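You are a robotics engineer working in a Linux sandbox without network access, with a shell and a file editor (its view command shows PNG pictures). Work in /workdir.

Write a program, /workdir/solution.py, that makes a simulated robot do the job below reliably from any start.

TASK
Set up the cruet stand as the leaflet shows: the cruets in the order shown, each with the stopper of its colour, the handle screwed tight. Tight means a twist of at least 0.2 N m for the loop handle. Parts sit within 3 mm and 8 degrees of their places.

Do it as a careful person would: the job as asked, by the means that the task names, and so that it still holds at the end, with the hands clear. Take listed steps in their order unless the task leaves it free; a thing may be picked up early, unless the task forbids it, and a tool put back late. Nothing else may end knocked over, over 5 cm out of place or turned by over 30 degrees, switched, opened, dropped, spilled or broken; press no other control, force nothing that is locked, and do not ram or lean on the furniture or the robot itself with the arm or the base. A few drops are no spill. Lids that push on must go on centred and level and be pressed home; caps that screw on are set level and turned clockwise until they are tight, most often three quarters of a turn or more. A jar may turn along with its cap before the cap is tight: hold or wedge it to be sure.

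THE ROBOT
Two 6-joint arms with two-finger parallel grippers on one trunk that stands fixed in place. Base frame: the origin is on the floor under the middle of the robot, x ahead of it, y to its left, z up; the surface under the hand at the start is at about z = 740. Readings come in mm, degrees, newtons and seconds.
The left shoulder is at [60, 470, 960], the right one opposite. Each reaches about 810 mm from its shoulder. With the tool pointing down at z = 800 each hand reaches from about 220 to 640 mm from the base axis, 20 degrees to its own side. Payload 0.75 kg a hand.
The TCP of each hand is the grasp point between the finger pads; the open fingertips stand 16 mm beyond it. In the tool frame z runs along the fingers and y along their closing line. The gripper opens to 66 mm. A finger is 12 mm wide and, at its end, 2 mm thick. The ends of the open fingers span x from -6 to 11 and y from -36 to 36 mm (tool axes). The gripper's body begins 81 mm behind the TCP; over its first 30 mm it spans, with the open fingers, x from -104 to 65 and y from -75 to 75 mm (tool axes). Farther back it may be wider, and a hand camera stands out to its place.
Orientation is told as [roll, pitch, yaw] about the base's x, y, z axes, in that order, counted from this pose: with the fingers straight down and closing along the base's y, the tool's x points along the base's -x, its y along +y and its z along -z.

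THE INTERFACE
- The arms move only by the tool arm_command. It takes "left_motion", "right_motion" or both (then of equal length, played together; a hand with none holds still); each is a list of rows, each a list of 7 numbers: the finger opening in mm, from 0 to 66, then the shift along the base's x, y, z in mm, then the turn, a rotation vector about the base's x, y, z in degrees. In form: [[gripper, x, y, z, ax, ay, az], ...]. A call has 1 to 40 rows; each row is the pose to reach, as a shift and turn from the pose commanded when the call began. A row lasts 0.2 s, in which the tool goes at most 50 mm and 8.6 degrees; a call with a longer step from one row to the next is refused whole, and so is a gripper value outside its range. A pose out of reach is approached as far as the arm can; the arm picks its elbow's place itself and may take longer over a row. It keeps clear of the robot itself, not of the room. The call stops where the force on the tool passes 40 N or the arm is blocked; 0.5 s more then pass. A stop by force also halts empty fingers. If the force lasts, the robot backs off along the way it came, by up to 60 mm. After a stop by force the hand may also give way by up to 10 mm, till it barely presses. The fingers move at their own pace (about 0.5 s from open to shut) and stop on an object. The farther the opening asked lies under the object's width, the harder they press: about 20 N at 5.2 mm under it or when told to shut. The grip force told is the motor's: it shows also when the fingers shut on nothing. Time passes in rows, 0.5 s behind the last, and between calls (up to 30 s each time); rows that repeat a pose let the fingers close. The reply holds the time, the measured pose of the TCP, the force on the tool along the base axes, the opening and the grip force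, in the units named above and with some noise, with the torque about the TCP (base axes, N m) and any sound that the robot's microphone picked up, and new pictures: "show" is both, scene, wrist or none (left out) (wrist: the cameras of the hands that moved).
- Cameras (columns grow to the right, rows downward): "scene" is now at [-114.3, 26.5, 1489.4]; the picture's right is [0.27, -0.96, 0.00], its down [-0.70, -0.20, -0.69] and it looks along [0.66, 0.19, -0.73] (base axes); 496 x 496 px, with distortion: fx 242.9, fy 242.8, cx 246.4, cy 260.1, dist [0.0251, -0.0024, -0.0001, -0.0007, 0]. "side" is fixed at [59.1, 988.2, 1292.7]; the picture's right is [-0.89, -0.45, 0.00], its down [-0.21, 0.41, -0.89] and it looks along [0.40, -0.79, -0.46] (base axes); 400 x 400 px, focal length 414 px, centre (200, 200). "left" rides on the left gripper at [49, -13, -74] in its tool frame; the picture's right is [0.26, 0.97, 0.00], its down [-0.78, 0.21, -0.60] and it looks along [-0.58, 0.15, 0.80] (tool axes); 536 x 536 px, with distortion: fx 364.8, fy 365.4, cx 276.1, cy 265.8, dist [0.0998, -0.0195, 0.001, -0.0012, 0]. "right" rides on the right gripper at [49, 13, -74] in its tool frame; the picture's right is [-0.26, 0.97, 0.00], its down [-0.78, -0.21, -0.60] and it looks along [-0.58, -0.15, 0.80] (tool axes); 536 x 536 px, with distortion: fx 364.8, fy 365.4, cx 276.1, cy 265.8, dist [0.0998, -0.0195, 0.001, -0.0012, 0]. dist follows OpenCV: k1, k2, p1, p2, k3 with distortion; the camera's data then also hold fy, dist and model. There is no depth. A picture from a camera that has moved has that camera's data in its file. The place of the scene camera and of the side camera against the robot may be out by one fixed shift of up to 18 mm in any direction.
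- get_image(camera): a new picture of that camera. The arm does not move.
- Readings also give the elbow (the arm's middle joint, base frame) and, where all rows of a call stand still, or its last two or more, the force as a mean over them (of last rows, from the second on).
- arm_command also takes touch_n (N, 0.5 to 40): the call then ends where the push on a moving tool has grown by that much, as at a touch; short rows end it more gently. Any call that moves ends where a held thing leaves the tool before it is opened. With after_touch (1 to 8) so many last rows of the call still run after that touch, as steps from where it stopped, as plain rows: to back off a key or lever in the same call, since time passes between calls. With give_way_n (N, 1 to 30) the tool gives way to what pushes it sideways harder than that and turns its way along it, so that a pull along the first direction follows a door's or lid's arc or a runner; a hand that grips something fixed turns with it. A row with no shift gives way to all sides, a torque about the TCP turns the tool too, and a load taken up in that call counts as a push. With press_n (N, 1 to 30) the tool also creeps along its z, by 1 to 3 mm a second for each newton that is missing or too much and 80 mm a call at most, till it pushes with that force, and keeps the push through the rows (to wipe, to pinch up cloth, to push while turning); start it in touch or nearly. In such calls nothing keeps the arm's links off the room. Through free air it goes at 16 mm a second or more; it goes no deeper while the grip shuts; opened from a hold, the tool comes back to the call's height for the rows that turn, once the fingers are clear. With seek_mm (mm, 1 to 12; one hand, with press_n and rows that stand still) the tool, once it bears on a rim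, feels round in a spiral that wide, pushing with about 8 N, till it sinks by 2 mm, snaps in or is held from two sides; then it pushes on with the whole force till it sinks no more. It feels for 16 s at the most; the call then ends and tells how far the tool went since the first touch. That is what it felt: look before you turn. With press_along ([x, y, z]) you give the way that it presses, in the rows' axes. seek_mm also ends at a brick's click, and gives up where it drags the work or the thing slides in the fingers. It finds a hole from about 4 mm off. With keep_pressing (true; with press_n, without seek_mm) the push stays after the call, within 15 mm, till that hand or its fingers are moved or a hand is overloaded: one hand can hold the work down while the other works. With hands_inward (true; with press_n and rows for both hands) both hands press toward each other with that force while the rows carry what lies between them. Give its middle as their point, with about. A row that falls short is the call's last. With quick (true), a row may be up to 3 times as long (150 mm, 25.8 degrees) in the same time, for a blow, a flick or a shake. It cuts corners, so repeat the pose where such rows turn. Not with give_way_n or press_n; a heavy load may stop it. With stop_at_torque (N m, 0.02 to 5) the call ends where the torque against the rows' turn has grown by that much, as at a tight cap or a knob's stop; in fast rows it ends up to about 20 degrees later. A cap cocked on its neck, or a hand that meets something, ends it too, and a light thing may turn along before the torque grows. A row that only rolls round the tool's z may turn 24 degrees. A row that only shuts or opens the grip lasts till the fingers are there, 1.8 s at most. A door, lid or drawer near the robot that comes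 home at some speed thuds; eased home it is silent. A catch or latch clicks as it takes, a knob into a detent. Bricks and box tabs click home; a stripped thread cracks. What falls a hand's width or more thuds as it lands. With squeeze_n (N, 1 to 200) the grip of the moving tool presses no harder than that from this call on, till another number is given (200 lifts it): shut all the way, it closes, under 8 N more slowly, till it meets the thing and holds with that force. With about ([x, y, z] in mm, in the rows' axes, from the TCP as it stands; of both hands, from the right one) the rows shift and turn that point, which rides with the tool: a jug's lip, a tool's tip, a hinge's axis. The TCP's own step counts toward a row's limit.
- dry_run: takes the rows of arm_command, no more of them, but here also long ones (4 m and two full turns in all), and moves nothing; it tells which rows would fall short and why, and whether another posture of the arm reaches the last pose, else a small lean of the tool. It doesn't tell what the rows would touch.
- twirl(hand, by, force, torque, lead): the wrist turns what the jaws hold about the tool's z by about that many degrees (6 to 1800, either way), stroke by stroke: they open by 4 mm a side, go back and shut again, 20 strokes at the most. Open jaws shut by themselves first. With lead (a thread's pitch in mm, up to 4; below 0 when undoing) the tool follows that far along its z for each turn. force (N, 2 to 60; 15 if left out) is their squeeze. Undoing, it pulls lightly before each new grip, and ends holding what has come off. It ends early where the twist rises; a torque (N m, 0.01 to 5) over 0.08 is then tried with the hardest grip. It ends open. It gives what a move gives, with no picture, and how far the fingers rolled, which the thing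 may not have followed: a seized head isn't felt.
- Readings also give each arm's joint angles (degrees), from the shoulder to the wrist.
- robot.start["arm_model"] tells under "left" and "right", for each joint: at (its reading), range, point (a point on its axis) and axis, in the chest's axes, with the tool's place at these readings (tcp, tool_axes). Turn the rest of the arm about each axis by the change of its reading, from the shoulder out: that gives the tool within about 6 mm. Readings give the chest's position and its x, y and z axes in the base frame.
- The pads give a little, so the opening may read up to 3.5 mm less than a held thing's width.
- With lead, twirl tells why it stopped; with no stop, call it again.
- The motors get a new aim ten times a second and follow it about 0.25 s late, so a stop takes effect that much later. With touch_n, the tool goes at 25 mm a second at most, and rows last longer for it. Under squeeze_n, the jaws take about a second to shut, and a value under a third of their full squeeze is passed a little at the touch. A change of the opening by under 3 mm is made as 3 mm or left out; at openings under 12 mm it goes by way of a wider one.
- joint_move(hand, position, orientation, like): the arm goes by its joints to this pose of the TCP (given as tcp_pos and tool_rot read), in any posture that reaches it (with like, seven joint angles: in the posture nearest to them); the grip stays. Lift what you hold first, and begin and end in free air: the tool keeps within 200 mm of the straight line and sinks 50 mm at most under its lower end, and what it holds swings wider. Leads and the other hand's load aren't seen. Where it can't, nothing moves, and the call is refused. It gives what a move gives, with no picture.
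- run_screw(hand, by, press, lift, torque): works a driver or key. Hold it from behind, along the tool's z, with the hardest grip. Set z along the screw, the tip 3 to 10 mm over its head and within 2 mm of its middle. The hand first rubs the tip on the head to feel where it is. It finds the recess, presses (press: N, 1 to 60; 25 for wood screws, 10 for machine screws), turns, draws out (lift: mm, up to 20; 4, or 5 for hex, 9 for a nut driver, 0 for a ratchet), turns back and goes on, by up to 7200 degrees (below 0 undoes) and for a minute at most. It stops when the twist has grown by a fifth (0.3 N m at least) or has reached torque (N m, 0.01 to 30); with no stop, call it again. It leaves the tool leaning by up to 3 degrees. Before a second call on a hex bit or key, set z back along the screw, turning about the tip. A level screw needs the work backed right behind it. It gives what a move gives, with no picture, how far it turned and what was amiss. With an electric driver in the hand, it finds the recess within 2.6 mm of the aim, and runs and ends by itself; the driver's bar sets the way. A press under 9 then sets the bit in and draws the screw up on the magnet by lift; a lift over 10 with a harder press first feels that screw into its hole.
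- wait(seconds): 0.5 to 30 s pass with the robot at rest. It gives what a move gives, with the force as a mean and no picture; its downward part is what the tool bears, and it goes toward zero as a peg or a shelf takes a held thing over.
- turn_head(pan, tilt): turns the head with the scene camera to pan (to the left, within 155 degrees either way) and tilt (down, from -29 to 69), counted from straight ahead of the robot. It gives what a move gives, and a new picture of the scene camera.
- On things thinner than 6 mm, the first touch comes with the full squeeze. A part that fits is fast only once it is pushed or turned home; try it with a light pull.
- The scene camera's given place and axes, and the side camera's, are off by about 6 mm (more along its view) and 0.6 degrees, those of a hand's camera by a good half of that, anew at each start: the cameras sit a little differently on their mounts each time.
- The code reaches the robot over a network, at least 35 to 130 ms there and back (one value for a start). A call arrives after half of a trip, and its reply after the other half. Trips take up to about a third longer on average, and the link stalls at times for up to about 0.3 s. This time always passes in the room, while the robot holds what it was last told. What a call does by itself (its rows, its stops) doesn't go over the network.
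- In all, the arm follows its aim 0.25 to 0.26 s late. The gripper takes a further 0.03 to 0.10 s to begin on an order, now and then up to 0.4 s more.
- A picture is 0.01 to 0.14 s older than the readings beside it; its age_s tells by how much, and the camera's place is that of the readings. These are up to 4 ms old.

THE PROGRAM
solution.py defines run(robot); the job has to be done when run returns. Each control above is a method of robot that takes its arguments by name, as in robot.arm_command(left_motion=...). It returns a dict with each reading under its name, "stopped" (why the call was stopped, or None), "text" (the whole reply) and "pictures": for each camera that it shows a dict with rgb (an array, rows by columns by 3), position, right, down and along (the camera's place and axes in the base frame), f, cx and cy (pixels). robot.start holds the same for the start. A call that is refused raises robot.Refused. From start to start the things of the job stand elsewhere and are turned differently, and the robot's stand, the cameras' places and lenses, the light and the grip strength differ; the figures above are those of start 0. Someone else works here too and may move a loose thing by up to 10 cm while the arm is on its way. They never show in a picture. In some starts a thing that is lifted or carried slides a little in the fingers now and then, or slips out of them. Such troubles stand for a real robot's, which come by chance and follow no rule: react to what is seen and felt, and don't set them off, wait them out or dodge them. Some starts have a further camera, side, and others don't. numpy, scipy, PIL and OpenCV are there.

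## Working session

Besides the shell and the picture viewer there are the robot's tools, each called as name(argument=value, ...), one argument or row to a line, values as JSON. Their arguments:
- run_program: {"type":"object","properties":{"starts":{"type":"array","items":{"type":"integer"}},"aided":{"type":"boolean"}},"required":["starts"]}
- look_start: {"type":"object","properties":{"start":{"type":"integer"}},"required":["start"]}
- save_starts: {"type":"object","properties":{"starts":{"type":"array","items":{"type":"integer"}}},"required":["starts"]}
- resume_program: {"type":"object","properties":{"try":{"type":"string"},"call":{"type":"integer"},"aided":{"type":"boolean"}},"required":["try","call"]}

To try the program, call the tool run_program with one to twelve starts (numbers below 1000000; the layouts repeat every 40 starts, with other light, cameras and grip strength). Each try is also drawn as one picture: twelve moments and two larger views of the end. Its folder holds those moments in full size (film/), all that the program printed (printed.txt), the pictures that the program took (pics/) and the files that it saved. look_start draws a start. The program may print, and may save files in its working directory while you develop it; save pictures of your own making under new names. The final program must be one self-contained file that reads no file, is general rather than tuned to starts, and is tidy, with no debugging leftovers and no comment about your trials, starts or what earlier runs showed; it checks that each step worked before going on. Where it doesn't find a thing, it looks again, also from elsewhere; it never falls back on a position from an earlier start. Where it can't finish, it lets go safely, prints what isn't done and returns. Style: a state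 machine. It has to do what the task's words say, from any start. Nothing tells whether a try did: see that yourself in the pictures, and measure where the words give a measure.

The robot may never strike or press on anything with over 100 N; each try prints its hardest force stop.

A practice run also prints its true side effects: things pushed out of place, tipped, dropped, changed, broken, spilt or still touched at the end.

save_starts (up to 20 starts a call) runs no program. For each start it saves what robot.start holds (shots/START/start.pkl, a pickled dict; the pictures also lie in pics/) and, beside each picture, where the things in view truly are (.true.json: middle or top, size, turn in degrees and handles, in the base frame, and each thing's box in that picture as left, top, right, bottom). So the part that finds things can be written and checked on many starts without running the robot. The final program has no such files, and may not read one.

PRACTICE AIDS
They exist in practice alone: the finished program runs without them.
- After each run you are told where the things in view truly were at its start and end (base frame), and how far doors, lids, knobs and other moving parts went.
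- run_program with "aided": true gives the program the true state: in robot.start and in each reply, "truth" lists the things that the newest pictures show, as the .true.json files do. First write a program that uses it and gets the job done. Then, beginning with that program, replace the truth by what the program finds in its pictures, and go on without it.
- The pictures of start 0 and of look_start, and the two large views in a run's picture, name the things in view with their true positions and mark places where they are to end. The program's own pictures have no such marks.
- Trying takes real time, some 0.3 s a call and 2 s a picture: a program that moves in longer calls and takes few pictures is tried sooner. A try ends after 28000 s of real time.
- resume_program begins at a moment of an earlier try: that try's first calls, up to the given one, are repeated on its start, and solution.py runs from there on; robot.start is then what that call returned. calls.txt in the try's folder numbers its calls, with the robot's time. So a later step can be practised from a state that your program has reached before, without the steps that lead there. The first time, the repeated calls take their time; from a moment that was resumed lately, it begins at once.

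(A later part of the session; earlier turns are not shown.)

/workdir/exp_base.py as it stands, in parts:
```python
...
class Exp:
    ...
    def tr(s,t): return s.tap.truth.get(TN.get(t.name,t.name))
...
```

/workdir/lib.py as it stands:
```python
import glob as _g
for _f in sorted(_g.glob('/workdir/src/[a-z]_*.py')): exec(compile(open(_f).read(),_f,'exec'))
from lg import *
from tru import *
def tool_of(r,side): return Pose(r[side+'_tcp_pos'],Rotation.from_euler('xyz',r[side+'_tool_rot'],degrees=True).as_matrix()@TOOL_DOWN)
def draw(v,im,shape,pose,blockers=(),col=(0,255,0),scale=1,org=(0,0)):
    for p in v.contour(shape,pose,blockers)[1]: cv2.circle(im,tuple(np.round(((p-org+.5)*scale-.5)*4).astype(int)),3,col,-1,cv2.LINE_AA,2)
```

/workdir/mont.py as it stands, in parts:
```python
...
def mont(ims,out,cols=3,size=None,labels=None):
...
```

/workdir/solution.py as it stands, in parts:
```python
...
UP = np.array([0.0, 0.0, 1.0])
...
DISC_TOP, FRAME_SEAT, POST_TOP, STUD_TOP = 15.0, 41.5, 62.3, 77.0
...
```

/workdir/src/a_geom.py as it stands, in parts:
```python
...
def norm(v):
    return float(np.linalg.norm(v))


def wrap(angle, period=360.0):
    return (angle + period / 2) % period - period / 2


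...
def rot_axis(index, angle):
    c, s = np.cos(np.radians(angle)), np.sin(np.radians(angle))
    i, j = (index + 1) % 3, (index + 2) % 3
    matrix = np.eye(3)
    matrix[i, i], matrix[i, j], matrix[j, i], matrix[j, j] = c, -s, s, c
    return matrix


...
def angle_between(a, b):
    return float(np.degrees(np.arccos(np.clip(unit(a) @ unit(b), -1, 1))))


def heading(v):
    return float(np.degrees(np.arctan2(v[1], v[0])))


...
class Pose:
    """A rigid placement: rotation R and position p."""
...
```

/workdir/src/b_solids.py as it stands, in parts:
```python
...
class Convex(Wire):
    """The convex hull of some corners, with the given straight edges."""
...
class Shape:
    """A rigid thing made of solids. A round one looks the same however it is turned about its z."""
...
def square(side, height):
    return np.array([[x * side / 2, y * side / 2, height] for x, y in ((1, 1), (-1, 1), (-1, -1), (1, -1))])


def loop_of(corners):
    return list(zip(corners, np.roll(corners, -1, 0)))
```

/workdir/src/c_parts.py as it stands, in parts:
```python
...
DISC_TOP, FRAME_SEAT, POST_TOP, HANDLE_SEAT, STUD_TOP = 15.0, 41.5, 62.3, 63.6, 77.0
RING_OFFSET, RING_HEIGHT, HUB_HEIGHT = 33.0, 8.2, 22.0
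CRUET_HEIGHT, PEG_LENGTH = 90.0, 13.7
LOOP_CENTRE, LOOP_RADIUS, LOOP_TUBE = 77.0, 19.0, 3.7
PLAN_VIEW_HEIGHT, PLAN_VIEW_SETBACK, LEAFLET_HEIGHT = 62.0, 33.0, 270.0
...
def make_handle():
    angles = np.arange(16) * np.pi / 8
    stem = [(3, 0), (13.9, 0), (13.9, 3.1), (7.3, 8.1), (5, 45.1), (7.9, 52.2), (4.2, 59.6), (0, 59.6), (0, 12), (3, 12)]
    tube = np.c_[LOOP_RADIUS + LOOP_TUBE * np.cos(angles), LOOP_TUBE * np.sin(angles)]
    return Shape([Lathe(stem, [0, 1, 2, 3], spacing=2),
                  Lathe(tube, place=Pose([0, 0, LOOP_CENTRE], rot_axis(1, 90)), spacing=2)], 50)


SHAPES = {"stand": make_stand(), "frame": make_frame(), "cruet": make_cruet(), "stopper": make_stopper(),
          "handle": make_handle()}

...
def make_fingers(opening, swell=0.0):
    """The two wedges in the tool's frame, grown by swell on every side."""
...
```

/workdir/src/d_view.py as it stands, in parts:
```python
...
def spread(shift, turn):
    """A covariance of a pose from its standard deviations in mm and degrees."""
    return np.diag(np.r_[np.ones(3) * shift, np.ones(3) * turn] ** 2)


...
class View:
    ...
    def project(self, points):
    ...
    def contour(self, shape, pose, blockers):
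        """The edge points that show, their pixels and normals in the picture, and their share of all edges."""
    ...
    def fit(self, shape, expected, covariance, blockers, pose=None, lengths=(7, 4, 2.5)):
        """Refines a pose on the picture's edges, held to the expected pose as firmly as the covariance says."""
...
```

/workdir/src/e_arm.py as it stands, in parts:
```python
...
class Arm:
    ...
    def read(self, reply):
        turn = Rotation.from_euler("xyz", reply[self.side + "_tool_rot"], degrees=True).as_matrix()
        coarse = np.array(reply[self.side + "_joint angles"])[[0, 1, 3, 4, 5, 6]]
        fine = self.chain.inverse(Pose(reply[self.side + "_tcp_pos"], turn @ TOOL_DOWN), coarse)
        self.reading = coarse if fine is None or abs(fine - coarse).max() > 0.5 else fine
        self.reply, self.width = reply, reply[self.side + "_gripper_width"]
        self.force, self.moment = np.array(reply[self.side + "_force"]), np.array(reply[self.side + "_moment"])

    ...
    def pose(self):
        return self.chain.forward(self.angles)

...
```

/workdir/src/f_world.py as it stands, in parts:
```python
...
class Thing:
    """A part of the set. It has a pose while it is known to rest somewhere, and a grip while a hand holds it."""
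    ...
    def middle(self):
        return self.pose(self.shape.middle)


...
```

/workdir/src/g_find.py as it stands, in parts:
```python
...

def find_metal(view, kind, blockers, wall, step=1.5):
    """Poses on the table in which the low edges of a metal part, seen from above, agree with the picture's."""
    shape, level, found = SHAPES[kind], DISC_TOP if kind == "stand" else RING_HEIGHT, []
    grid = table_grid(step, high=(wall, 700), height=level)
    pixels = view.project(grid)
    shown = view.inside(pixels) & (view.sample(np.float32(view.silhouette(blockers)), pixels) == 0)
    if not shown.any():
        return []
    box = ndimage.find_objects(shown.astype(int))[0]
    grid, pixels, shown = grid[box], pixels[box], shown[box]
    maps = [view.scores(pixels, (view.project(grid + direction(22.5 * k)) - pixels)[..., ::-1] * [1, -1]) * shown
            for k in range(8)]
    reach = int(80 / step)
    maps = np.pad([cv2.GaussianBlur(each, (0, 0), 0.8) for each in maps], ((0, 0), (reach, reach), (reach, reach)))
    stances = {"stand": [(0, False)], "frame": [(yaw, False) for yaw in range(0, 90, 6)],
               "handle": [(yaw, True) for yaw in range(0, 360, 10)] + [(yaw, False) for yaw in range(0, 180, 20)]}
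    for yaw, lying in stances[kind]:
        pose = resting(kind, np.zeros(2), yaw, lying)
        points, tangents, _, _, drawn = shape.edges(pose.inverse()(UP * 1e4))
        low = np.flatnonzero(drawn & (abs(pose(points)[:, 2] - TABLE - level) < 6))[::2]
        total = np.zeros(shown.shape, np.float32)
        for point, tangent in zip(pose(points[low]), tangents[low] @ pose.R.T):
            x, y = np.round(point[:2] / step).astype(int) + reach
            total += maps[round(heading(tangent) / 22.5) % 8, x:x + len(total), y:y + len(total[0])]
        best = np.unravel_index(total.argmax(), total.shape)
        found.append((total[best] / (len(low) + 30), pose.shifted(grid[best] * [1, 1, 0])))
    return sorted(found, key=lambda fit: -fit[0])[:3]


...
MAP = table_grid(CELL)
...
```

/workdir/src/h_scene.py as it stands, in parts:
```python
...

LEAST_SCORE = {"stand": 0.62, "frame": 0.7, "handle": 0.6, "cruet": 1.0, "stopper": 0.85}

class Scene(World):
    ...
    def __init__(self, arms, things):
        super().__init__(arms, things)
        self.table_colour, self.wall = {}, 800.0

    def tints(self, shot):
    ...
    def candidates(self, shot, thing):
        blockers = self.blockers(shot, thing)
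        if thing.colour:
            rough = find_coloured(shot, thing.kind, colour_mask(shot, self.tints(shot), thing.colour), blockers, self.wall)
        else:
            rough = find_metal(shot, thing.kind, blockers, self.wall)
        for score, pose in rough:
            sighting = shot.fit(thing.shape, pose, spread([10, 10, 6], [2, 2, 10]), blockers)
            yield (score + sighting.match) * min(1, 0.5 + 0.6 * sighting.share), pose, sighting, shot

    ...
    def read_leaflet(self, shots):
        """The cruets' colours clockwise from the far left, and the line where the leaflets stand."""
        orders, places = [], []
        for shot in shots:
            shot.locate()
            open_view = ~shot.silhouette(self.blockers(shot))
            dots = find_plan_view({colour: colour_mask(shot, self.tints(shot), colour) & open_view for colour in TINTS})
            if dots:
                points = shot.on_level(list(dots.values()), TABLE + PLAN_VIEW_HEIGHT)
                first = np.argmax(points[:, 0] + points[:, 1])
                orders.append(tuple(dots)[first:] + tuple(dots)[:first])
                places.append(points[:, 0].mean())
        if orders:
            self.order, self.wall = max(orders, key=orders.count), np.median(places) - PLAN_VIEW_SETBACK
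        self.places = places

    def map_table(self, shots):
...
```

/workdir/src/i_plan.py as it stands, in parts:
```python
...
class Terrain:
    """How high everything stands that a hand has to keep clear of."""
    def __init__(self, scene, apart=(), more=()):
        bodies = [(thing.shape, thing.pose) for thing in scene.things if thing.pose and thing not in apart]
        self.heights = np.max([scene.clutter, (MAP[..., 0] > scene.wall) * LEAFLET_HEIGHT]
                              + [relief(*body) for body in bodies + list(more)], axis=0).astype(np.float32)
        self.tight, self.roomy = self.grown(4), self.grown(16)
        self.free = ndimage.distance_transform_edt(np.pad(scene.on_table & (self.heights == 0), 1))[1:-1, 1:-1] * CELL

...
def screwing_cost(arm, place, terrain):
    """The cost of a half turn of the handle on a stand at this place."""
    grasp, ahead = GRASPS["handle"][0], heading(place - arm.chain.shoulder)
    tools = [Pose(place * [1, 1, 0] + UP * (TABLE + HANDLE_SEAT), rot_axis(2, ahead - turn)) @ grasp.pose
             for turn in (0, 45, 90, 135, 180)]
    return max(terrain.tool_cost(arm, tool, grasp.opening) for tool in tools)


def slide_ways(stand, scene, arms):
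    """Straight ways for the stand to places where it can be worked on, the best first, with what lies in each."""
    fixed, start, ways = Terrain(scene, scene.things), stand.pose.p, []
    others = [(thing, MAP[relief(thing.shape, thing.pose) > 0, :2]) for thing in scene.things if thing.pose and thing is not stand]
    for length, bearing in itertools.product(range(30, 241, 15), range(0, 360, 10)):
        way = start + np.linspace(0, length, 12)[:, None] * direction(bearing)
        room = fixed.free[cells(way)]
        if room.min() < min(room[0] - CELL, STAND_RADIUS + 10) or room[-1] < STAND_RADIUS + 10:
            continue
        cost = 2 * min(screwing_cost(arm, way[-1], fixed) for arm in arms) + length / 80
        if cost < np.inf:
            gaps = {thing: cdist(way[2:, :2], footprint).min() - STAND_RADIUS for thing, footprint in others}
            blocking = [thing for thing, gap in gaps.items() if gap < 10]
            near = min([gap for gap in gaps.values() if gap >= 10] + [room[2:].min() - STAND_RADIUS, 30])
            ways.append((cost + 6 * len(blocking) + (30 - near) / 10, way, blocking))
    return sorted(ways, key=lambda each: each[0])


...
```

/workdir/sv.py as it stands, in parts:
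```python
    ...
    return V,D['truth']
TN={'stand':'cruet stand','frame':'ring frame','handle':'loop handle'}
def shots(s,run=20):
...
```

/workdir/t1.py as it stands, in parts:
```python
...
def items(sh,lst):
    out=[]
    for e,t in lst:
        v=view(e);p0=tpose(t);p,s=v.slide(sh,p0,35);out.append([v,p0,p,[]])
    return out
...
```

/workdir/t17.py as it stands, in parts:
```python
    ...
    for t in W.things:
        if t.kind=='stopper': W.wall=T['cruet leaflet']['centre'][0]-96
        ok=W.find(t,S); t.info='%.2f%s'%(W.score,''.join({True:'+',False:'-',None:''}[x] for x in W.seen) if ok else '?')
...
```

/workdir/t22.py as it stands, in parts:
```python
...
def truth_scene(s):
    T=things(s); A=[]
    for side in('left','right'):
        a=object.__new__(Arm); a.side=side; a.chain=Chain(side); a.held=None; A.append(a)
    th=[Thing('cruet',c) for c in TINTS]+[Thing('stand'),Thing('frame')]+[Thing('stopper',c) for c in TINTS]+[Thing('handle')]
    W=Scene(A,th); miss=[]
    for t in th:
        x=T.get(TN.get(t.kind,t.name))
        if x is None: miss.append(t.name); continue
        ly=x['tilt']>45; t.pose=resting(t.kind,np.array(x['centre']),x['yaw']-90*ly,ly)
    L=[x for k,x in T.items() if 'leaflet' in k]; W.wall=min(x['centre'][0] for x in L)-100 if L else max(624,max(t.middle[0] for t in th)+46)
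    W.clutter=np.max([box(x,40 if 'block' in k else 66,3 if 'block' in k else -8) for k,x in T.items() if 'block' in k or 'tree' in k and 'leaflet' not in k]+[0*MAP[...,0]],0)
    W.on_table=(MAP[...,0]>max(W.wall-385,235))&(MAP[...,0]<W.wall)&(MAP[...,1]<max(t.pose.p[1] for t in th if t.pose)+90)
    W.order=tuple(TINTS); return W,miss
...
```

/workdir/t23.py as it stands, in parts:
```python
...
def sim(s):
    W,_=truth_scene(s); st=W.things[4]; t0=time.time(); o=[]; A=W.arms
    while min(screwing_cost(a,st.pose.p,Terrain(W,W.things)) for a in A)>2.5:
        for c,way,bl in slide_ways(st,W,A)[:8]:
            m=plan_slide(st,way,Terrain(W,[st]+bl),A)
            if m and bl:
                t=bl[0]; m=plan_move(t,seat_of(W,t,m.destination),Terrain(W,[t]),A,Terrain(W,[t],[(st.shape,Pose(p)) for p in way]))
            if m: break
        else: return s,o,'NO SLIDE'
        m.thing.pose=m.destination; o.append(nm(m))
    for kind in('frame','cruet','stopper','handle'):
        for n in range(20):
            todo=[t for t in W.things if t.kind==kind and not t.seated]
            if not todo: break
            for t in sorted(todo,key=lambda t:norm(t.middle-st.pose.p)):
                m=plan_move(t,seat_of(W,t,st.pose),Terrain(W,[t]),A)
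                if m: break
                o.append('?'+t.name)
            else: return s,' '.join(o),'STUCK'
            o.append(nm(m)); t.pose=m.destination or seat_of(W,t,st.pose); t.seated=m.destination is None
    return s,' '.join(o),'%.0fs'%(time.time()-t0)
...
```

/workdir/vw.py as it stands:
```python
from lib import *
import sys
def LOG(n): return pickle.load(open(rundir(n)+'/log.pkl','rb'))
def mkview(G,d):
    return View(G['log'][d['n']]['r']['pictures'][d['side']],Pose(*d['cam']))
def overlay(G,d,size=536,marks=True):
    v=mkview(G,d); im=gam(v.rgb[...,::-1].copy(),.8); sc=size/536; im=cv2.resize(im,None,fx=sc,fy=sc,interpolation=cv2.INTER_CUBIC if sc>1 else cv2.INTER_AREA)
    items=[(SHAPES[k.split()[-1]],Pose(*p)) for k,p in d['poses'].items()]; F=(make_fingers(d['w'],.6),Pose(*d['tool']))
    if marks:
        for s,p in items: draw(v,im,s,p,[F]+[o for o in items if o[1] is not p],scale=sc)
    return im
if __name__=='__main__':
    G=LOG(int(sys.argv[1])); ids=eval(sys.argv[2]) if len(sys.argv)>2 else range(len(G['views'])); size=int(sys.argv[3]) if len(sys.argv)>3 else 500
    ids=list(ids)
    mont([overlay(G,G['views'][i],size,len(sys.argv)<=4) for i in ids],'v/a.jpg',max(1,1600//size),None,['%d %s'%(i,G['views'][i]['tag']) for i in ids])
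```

View /workdir/v/a.jpg

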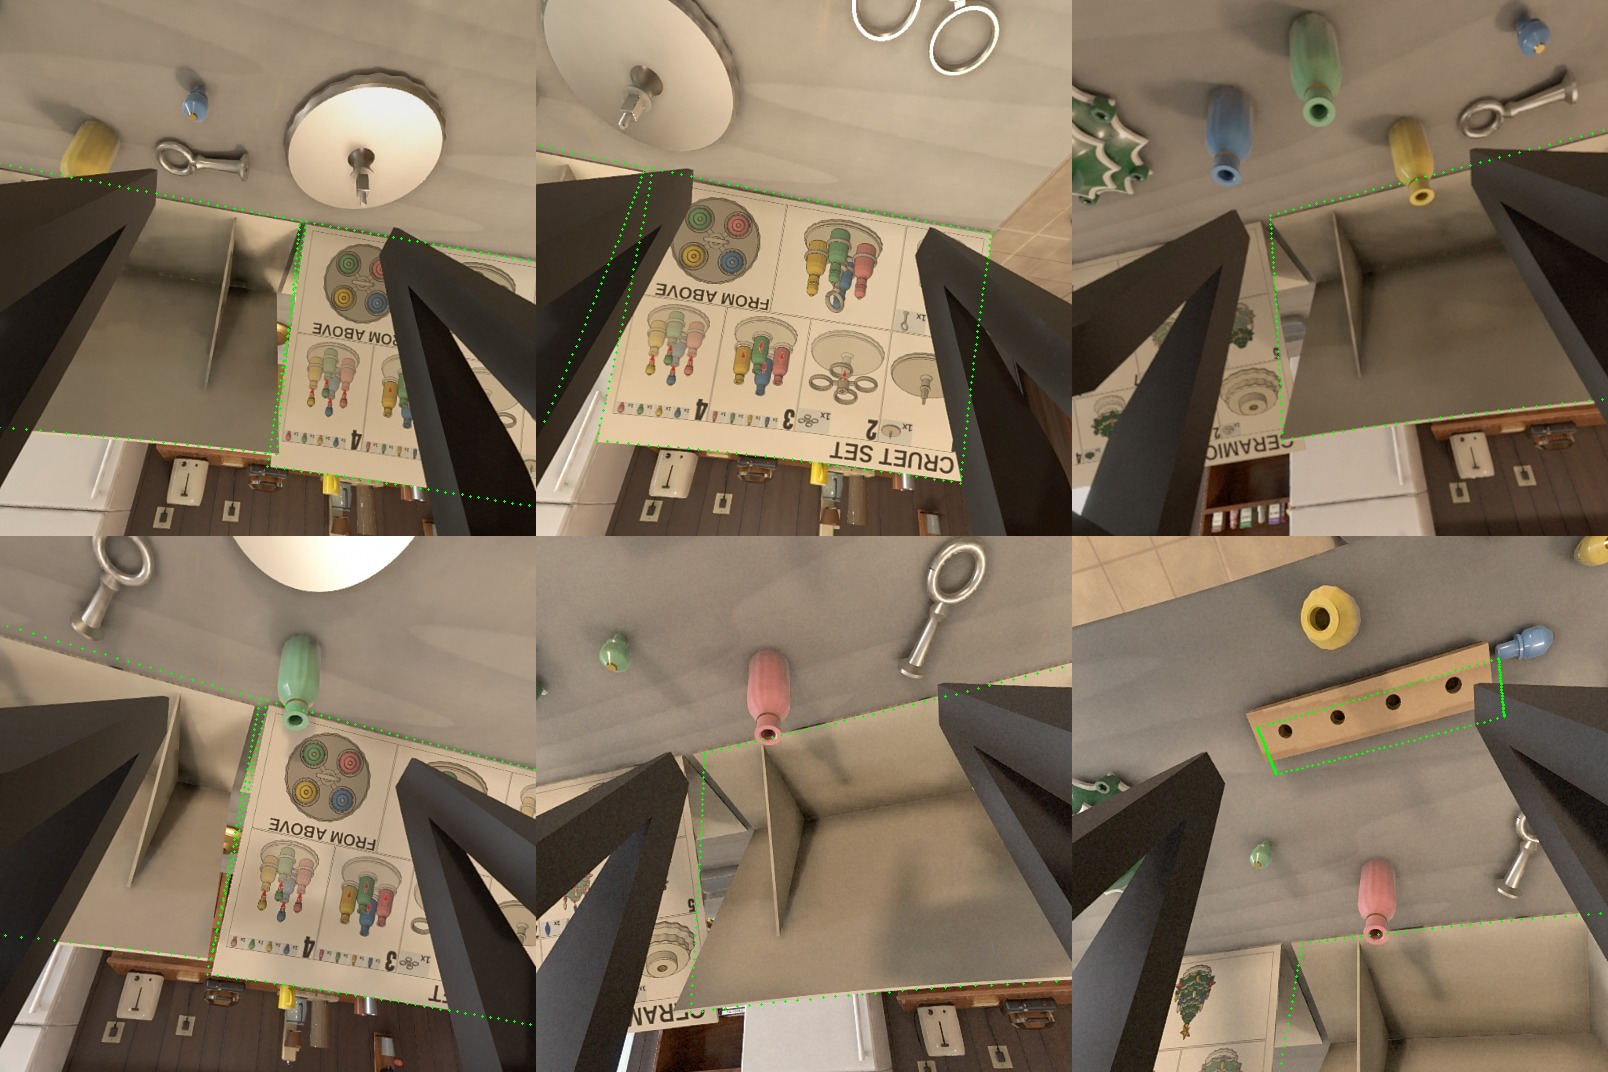

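```bash
cd /workdir && python3 - <<'E'
def sub(p,*pairs):
    s=open(p).read()
    for a,b in pairs:
        assert a in s,(p,a); s=s.replace(a,b)
    open(p,'w').write(s)
open('/workdir/sub.py','w').write('''def sub(p,*pairs):
    p='/workdir/'+p; s=open(p).read()
    for a,b in pairs:
        assert a in s,(p,a); s=s.replace(a,b)
    open(p,'w').write(s)
''')
from sub import sub
sub('src/c_parts.py',('''SHAPES = {''','''def make_block():
    low, high = square(1, 0) * [200, 45, 1], square(1, BLOCK_HEIGHT) * [200, 45, 1]
    return Shape([Convex(np.r_[low, high], loop_of(low) + loop_of(high) + list(zip(low, high)), spacing=3)], 12)


SHAPES = {'''),('"handle": make_handle()}','"handle": make_handle(), "block": make_block()}'),
 ('CRUET_HEIGHT, PEG_LENGTH = 90.0, 13.7','CRUET_HEIGHT, PEG_LENGTH, BLOCK_HEIGHT = 90.0, 13.7, 24.0'))
sub('src/g_find.py',('def find_metal','def find_by_edges'),('the low edges of a metal part','the edges of a flat part'),
 ('''    shape, level, found = SHAPES[kind], DISC_TOP if kind == "stand" else RING_HEIGHT, []''','''    shape, level, found = SHAPES[kind], {"stand": DISC_TOP, "block": BLOCK_HEIGHT}.get(kind, RING_HEIGHT), []'''),
 ('reach = int(80 / step)','reach = int(110 / step)'),
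 ('''range(0, 90, 6)],
''','''range(0, 90, 6)],
               "block": [(yaw, False) for yaw in range(0, 180, 3)],
'''))
sub('src/h_scene.py',('find_metal','find_by_edges'),('"stopper": 0.85}','"stopper": 0.85, "block": 0.7}'),('"handle": 0.6,','"handle": 0.55,'),
 ('''        self.table_colour, self.wall = {}, 800.0
''','''        self.table_colour, self.order, self.wall = {}, None, 800.0
        self.leaflets = self.clutter = self.on_table = None
'''),
 ('places.append(points[:, 0].mean())','places.append(points.mean(0))'),
 ('''            self.order, self.wall = max(orders, key=orders.count), np.median(places) - PLAN_VIEW_SETBACK
        self.places = places
''','''            x, y, _ = np.median(places, axis=0)
            self.order, self.wall = max(orders, key=orders.count), x - PLAN_VIEW_SETBACK
            depth = np.where(MAP[..., 1] > y - 70, 150, 36)  # this leaflet leans back; its neighbours may lean forward
            self.leaflets = LEAFLET_HEIGHT * np.clip((MAP[..., 0] - self.wall) / depth, 0, 1)
'''))
sub('src/i_plan.py',('(MAP[..., 0] > scene.wall) * LEAFLET_HEIGHT','scene.leaflets'),
 ('def slide_ways(stand, scene, arms):','def slide_ways(stand, scene, arm):'),('2 * min(screwing_cost(arm, way[-1], fixed) for arm in arms)','2 * screwing_cost(arm, way[-1], fixed)'),
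 ('Terrain(scene, scene.things), stand.pose.p, []','Terrain(scene, scene.parts), stand.pose.p, []'),('for thing in scene.things if thing.pose and thing is not stand]','for thing in scene.parts if thing.pose and thing is not stand]'))
sub('src/h_scene.py',('''        self.leaflets = self.clutter''','''        self.parts = [thing for thing in things if thing.kind != "block"]
        self.leaflets = self.clutter'''))
sub('t22.py',("+[Thing('handle')]","+[Thing('handle'),Thing('block')]"),("x['yaw']-90*ly","x['yaw']+(90 if t.kind=='stopper' else -90)*ly"),
 ("W.wall=min(x['centre'][0] for x in L)-100 if L else max(624,max(t.middle[0] for t in th)+46)","W.wall=min(x['centre'][0] for x in L)-98 if L else {1:726,7:676,26:668,32:676,31:676,33:676,34:676}.get(s,626)\n    cy=T['cruet leaflet']['centre'][1] if 'cruet leaflet' in T else T['candelabra leaflet']['centre'][1]+428 if 'candelabra leaflet' in T else 379; W.leaflets=LEAFLET_HEIGHT*np.clip((MAP[...,0]-W.wall)/np.where(MAP[...,1]>cy-195,150,36),0,1)"),
 ("if 'block' in k or 'tree' in k","if 'tree' in k"))
sub('sv.py',("'handle':'loop handle'}","'handle':'loop handle','block':'drilled stopper block'}"),("Thing('frame')]","Thing('frame'),Thing('block')]"))
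sub('t23.py',("min(screwing_cost(a,st.pose.p,Terrain(W,W.things)) for a in A)","screwing_cost(A[0],st.pose.p,Terrain(W,W.parts))"),("slide_ways(st,W,A)","slide_ways(st,W,A[0])"))
sub('t17.py',("if t.kind=='stopper': W.wall=T['cruet leaflet']['centre'][0]-96","if t.kind=='block': W.read_leaflet(S)"))
E
OMP_NUM_THREADS=1 python3 t23.py "range(40)" | grep -E "STUCK|SLIDE|\?|^(1|2|4|5|6|9|17|27|32) "; python3 t17.py | sed 's/.*| fra[^|]*|//'
```

```text
1 st:L0^(1) fr:L0(3) bcr:L30(1) pcr:L40(3) gcr:R40^(7) gcr:L8(0) ycr:R20^(7) ycr:L20(0) pst:L15(2) gst:L15(2) ?blue stopper yst:R15^(8) yst:L15(2) ?blue stopper STUCK
2 fr:L0(3) gcr:L8(0) ycr:L30(2) pcr:R30^(7) pcr:L8(0) bcr:R30^(7) bcr:L8(0) yst:L28(3) pst:L15(2) gst:L15(2) bst:R28^(8) bst:L15(2) ha:L72^(9) ha:L0(1) 3s
4 st:L0^(0) fr:L0(3) bcr:L8(0) gcr:L8(0) pcr:L40(3) ycr:R40(5) gst:R28(3) yst:L28(4) pst:R60(6) bst:R-20^(8) bst:L15(2) ha:L52^(8) ha:L0(1) 2s
5 fr:L15^(9) st:L35^(3) fr:L0(3) bcr:L8(0) ycr:R48(4) pcr:R20^(6) pcr:L8(0) gcr:R40(3) bst:L15(2) gst:L15(2) pst:L15(2) yst:R-20^(8) yst:L15(2) ha:L-96~(16) ha:L52^(8) ha:L0(1) 3s
6 fr:L0(3) bcr:L8(0) gcr:L20(1) ycr:L30(1) pcr:R40(3) yst:L15(2) bst:L-76(7) pst:L15(2) gst:R28(3) ?handle STUCK
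7 st:L0^(0) fr:L15(3) pcr:L8(0) ycr:R30^(7) ycr:L8(0) gcr:L48(4) bcr:R20^(6) bcr:L8(0) yst:L15(2) bst:L15(3) pst:L28(3) gst:R-36^(8) gst:L15(2) ?handle STUCK
9 ha:L72^(9) st:L20^(1) fr:L15(2) pcr:L8(0) ycr:R40(3) bcr:R20^(6) bcr:L8(0) gcr:R30(1) yst:R46(7) gst:R28(3) pst:R46(7) bst:R-20^(8) bst:L15(2) ha:L0(2) 3s
17 fr:L15^(9) st:L20^(1) fr:L15(2) gcr:L20(0) bcr:R30^(7) bcr:L20(0) ycr:R8^(6) ycr:L20(0) pcr:R48(4) bst:L15(2) pst:L15(2) gst:R38(4) yst:R15^(8) yst:L15(2) ha:L52^(11) ha:L0(1) 3s
21 st:L0^(0) fr:L15(2) bcr:L30(2) gcr:R30(1) ycr:R48(3) pcr:R40(4) bst:L15(2) pst:L15(2) yst:R38(4) gst:R15^(10) gst:L15(2) ?handle STUCK
27 ha:L72^(9) st:L20^(2) fr:L0(3) gcr:L8(0) pcr:L20(1) ycr:R48(6) bcr:R8^(6) bcr:L8(0) pst:L-36(4) yst:L46(6) bst:R-20^(8) bst:L15(2) gst:R38(4) ha:L0(1) 3s
32 st:L0^(1) fr:L15(2) gcr:L20(1) pcr:R40(4) bcr:R20^(7) bcr:L20(1) ycr:R48(4) bst:L15(2) ?pink stopper yst:R38(6) ?pink stopper gst:R28(3) ?pink stopper STUCK
 blo 1.04+++ 9 | bsto 1.13+++ 11 | ysto 1.13+++ 12 | gsto 1.11++ 7 | psto 1.12++ 7 | han 0.86++ 10
 blo 1.04+ 5 | bsto 1.13 4 | ysto 1.12 3 | gsto 1.18-++ 4 | psto 1.41++ 3 | han 0.67+ 5
 blo 1.20+ 9 | bsto 1.00 8 | ysto 1.56+ 5 | gsto 1.06++ 6 | psto 1.16 8 | han 0.59++ 7
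 blo 1.14+ 3 | bsto 1.23++ 3 | ysto 1.31++ 3 | gsto 0.97 4 | psto 1.34+ 2 | han 0.78+++ 3
 blo 1.07+ 7 | bsto 1.29+++ 4 | ysto 1.34+ 3 | gsto 1.22+++ 6 | psto 0.00?  | han 0.72+++ 6
 blo 1.10++ 3 | bsto 1.08++ 3 | ysto 1.53+ 2 | gsto 1.13+ 3 | psto 1.40+ 3 | han 0.71+++ 3
 blo 1.13+++ 7 | bsto 1.31+ 5 | ysto 1.34+ 5 | gsto 1.10++ 5 | psto 1.13+ 6 | han 0.73+++ 5
 blo 1.08++ 3 | bsto 0.98+ 6 | ysto 1.41++ 4 | gsto 1.06-+ 5 | psto 1.11--- 14! | han 0.85+ 2
 blo 1.04+ 11 | bsto 1.28+ 8 | ysto 1.50 10 | gsto 1.04+ 13 | psto 1.23++ 12 | han 0.71+ 15
 blo 1.07++ 4 | bsto 1.00--- 17! | ysto 1.39+ 5 | gsto 1.01++ 3 | psto 1.05++-- 15! | han 0.78+ 6
 blo 1.04++ 2 | bsto 1.19++ 2 | ysto 1.09--- 12! | gsto 0.98-- 3 | psto 1.28+++ 2 | han 0.75+++ 2
 blo 1.25+++ 2 | bsto 1.19+++ 3 | ysto 1.44++ 3 | gsto 1.11-++ 4 | psto 1.09+++++ 5 | han 0.82+ 4
```

```bash
cd /workdir
cat > t25.py <<'E'
from vw import *
low, high = square(9.5, FRAME_SEAT), square(9.5, POST_TOP)
POST=Shape([Convex(np.r_[low, high], loop_of(low) + loop_of(high) + list(zip(low, high)),1.0)],52)
st=SHAPES['stand']; ROUND=Shape([st.solids[0],st.solids[1],st.solids[3]],40); STUD=Shape([st.solids[3]],70)
ims=[]
for n in(11,12,13,15,17,18,19):
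    try: G=LOG(n)
    except Exception as e: print(n,e); continue
    if not isinstance(G,dict): continue
    seen=0
    for i,d in enumerate(G['views']):
        P=d['poses'].get('stand'); 
        if P is None: continue
        P=Pose(*P); r=G['log'][d['n']]['r']; tr=[t for t in r.get('truth',[]) if t['name']=='cruet stand']
        dist=norm(d['cam'][0]-P([0,0,50]))
        if not tr or dist>290: continue
        v=mkview(G,d); B=[(make_fingers(d['w'],.6),Pose(*d['tool']))]+[(SHAPES[k.split()[-1]],Pose(*p)) for k,p in d['poses'].items() if k not in('stand','handle')]
        if v.contour(POST,P,B)[3]<.9: continue
        res=[]
        for yaw in range(0,90,10):
            p=Pose(P.p,rot_axis(2,yaw)); g=v.fit(POST,p,spread(.4,[.2,.2,5]),B+[(STUD,p)],lengths=(3,2)); res.append((g.match,wrap(heading(g.pose.R[:,0])-tr[0]['yaw'],90),g))
        res.sort(key=lambda x:-x[0]); alt=[x for x in res if abs(wrap(x[1]-res[0][1],90))>12]
        el=angle_between(d['cam'][0]-P([0,0,50]),UP)
        print('%d/%d d%.0f el%.0f err %.1f m %.2f alt %.2f'%(n,i,dist,el,res[0][1],res[0][0],alt[0][0]),end=' | ' if len(ims)%3<2 else '\n')
        o=np.round(v.project(P([0,0,50]))-45).astype(int).clip(0,446); im=cv2.resize(gam(v.rgb[o[1]:o[1]+90,o[0]:o[0]+90,::-1].copy(),.8),None,fx=2.5,fy=2.5,interpolation=cv2.INTER_CUBIC); cv2.putText(im,'%d/%d'%(n,i),(2,12),0,.4,(0,255,255)); ims.append(im)
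mont(ims[:28],'v/a.jpg',7)
E
python3 t25.py
```

```text
11/5 d159 el18 err -2.2 m 0.50 alt 0.21 | 11/9 d124 el24 err -0.2 m 0.05 alt 0.04 | 13/5 d153 el19 err -0.2 m 0.42 alt 0.21
13/10 d137 el22 err -2.2 m 0.45 alt 0.17 | 13/12 d135 el21 err -4.3 m 0.46 alt 0.35 | 13/14 d134 el22 err -1.9 m 0.51 alt 0.17
13/18 d135 el22 err -3.4 m 0.47 alt 0.20 | 15/1 d148 el18 err -3.2 m 0.36 alt 0.12 | 15/2 d97 el26 err -1.1 m 0.45 alt 0.18
15/3 d71 el40 err 2.6 m 0.52 alt 0.34 | 15/4 d69 el35 err -1.4 m 0.24 alt 0.23 | 15/5 d69 el38 err 2.7 m 0.54 alt 0.21
15/6 d70 el37 err 4.3 m 0.53 alt 0.42 | 15/7 d118 el20 err 0.3 m 0.51 alt 0.25 | 15/12 d153 el16 err 0.4 m 0.35 alt 0.30
17/1 d147 el17 err -3.4 m 0.37 alt 0.13 | 17/2 d100 el27 err -1.1 m 0.41 alt 0.15 | 17/3 d70 el39 err -1.7 m 0.51 alt 0.31
17/4 d70 el39 err 2.7 m 0.53 alt 0.33 | 17/5 d120 el22 err -1.1 m 0.44 alt 0.18 | 17/10 d153 el16 err -3.8 m 0.31 alt 0.12
18/7 d154 el16 err -4.3 m 0.43 alt 0.24 | 19/5 d153 el16 err -3.1 m 0.37 alt 0.12 | 
```

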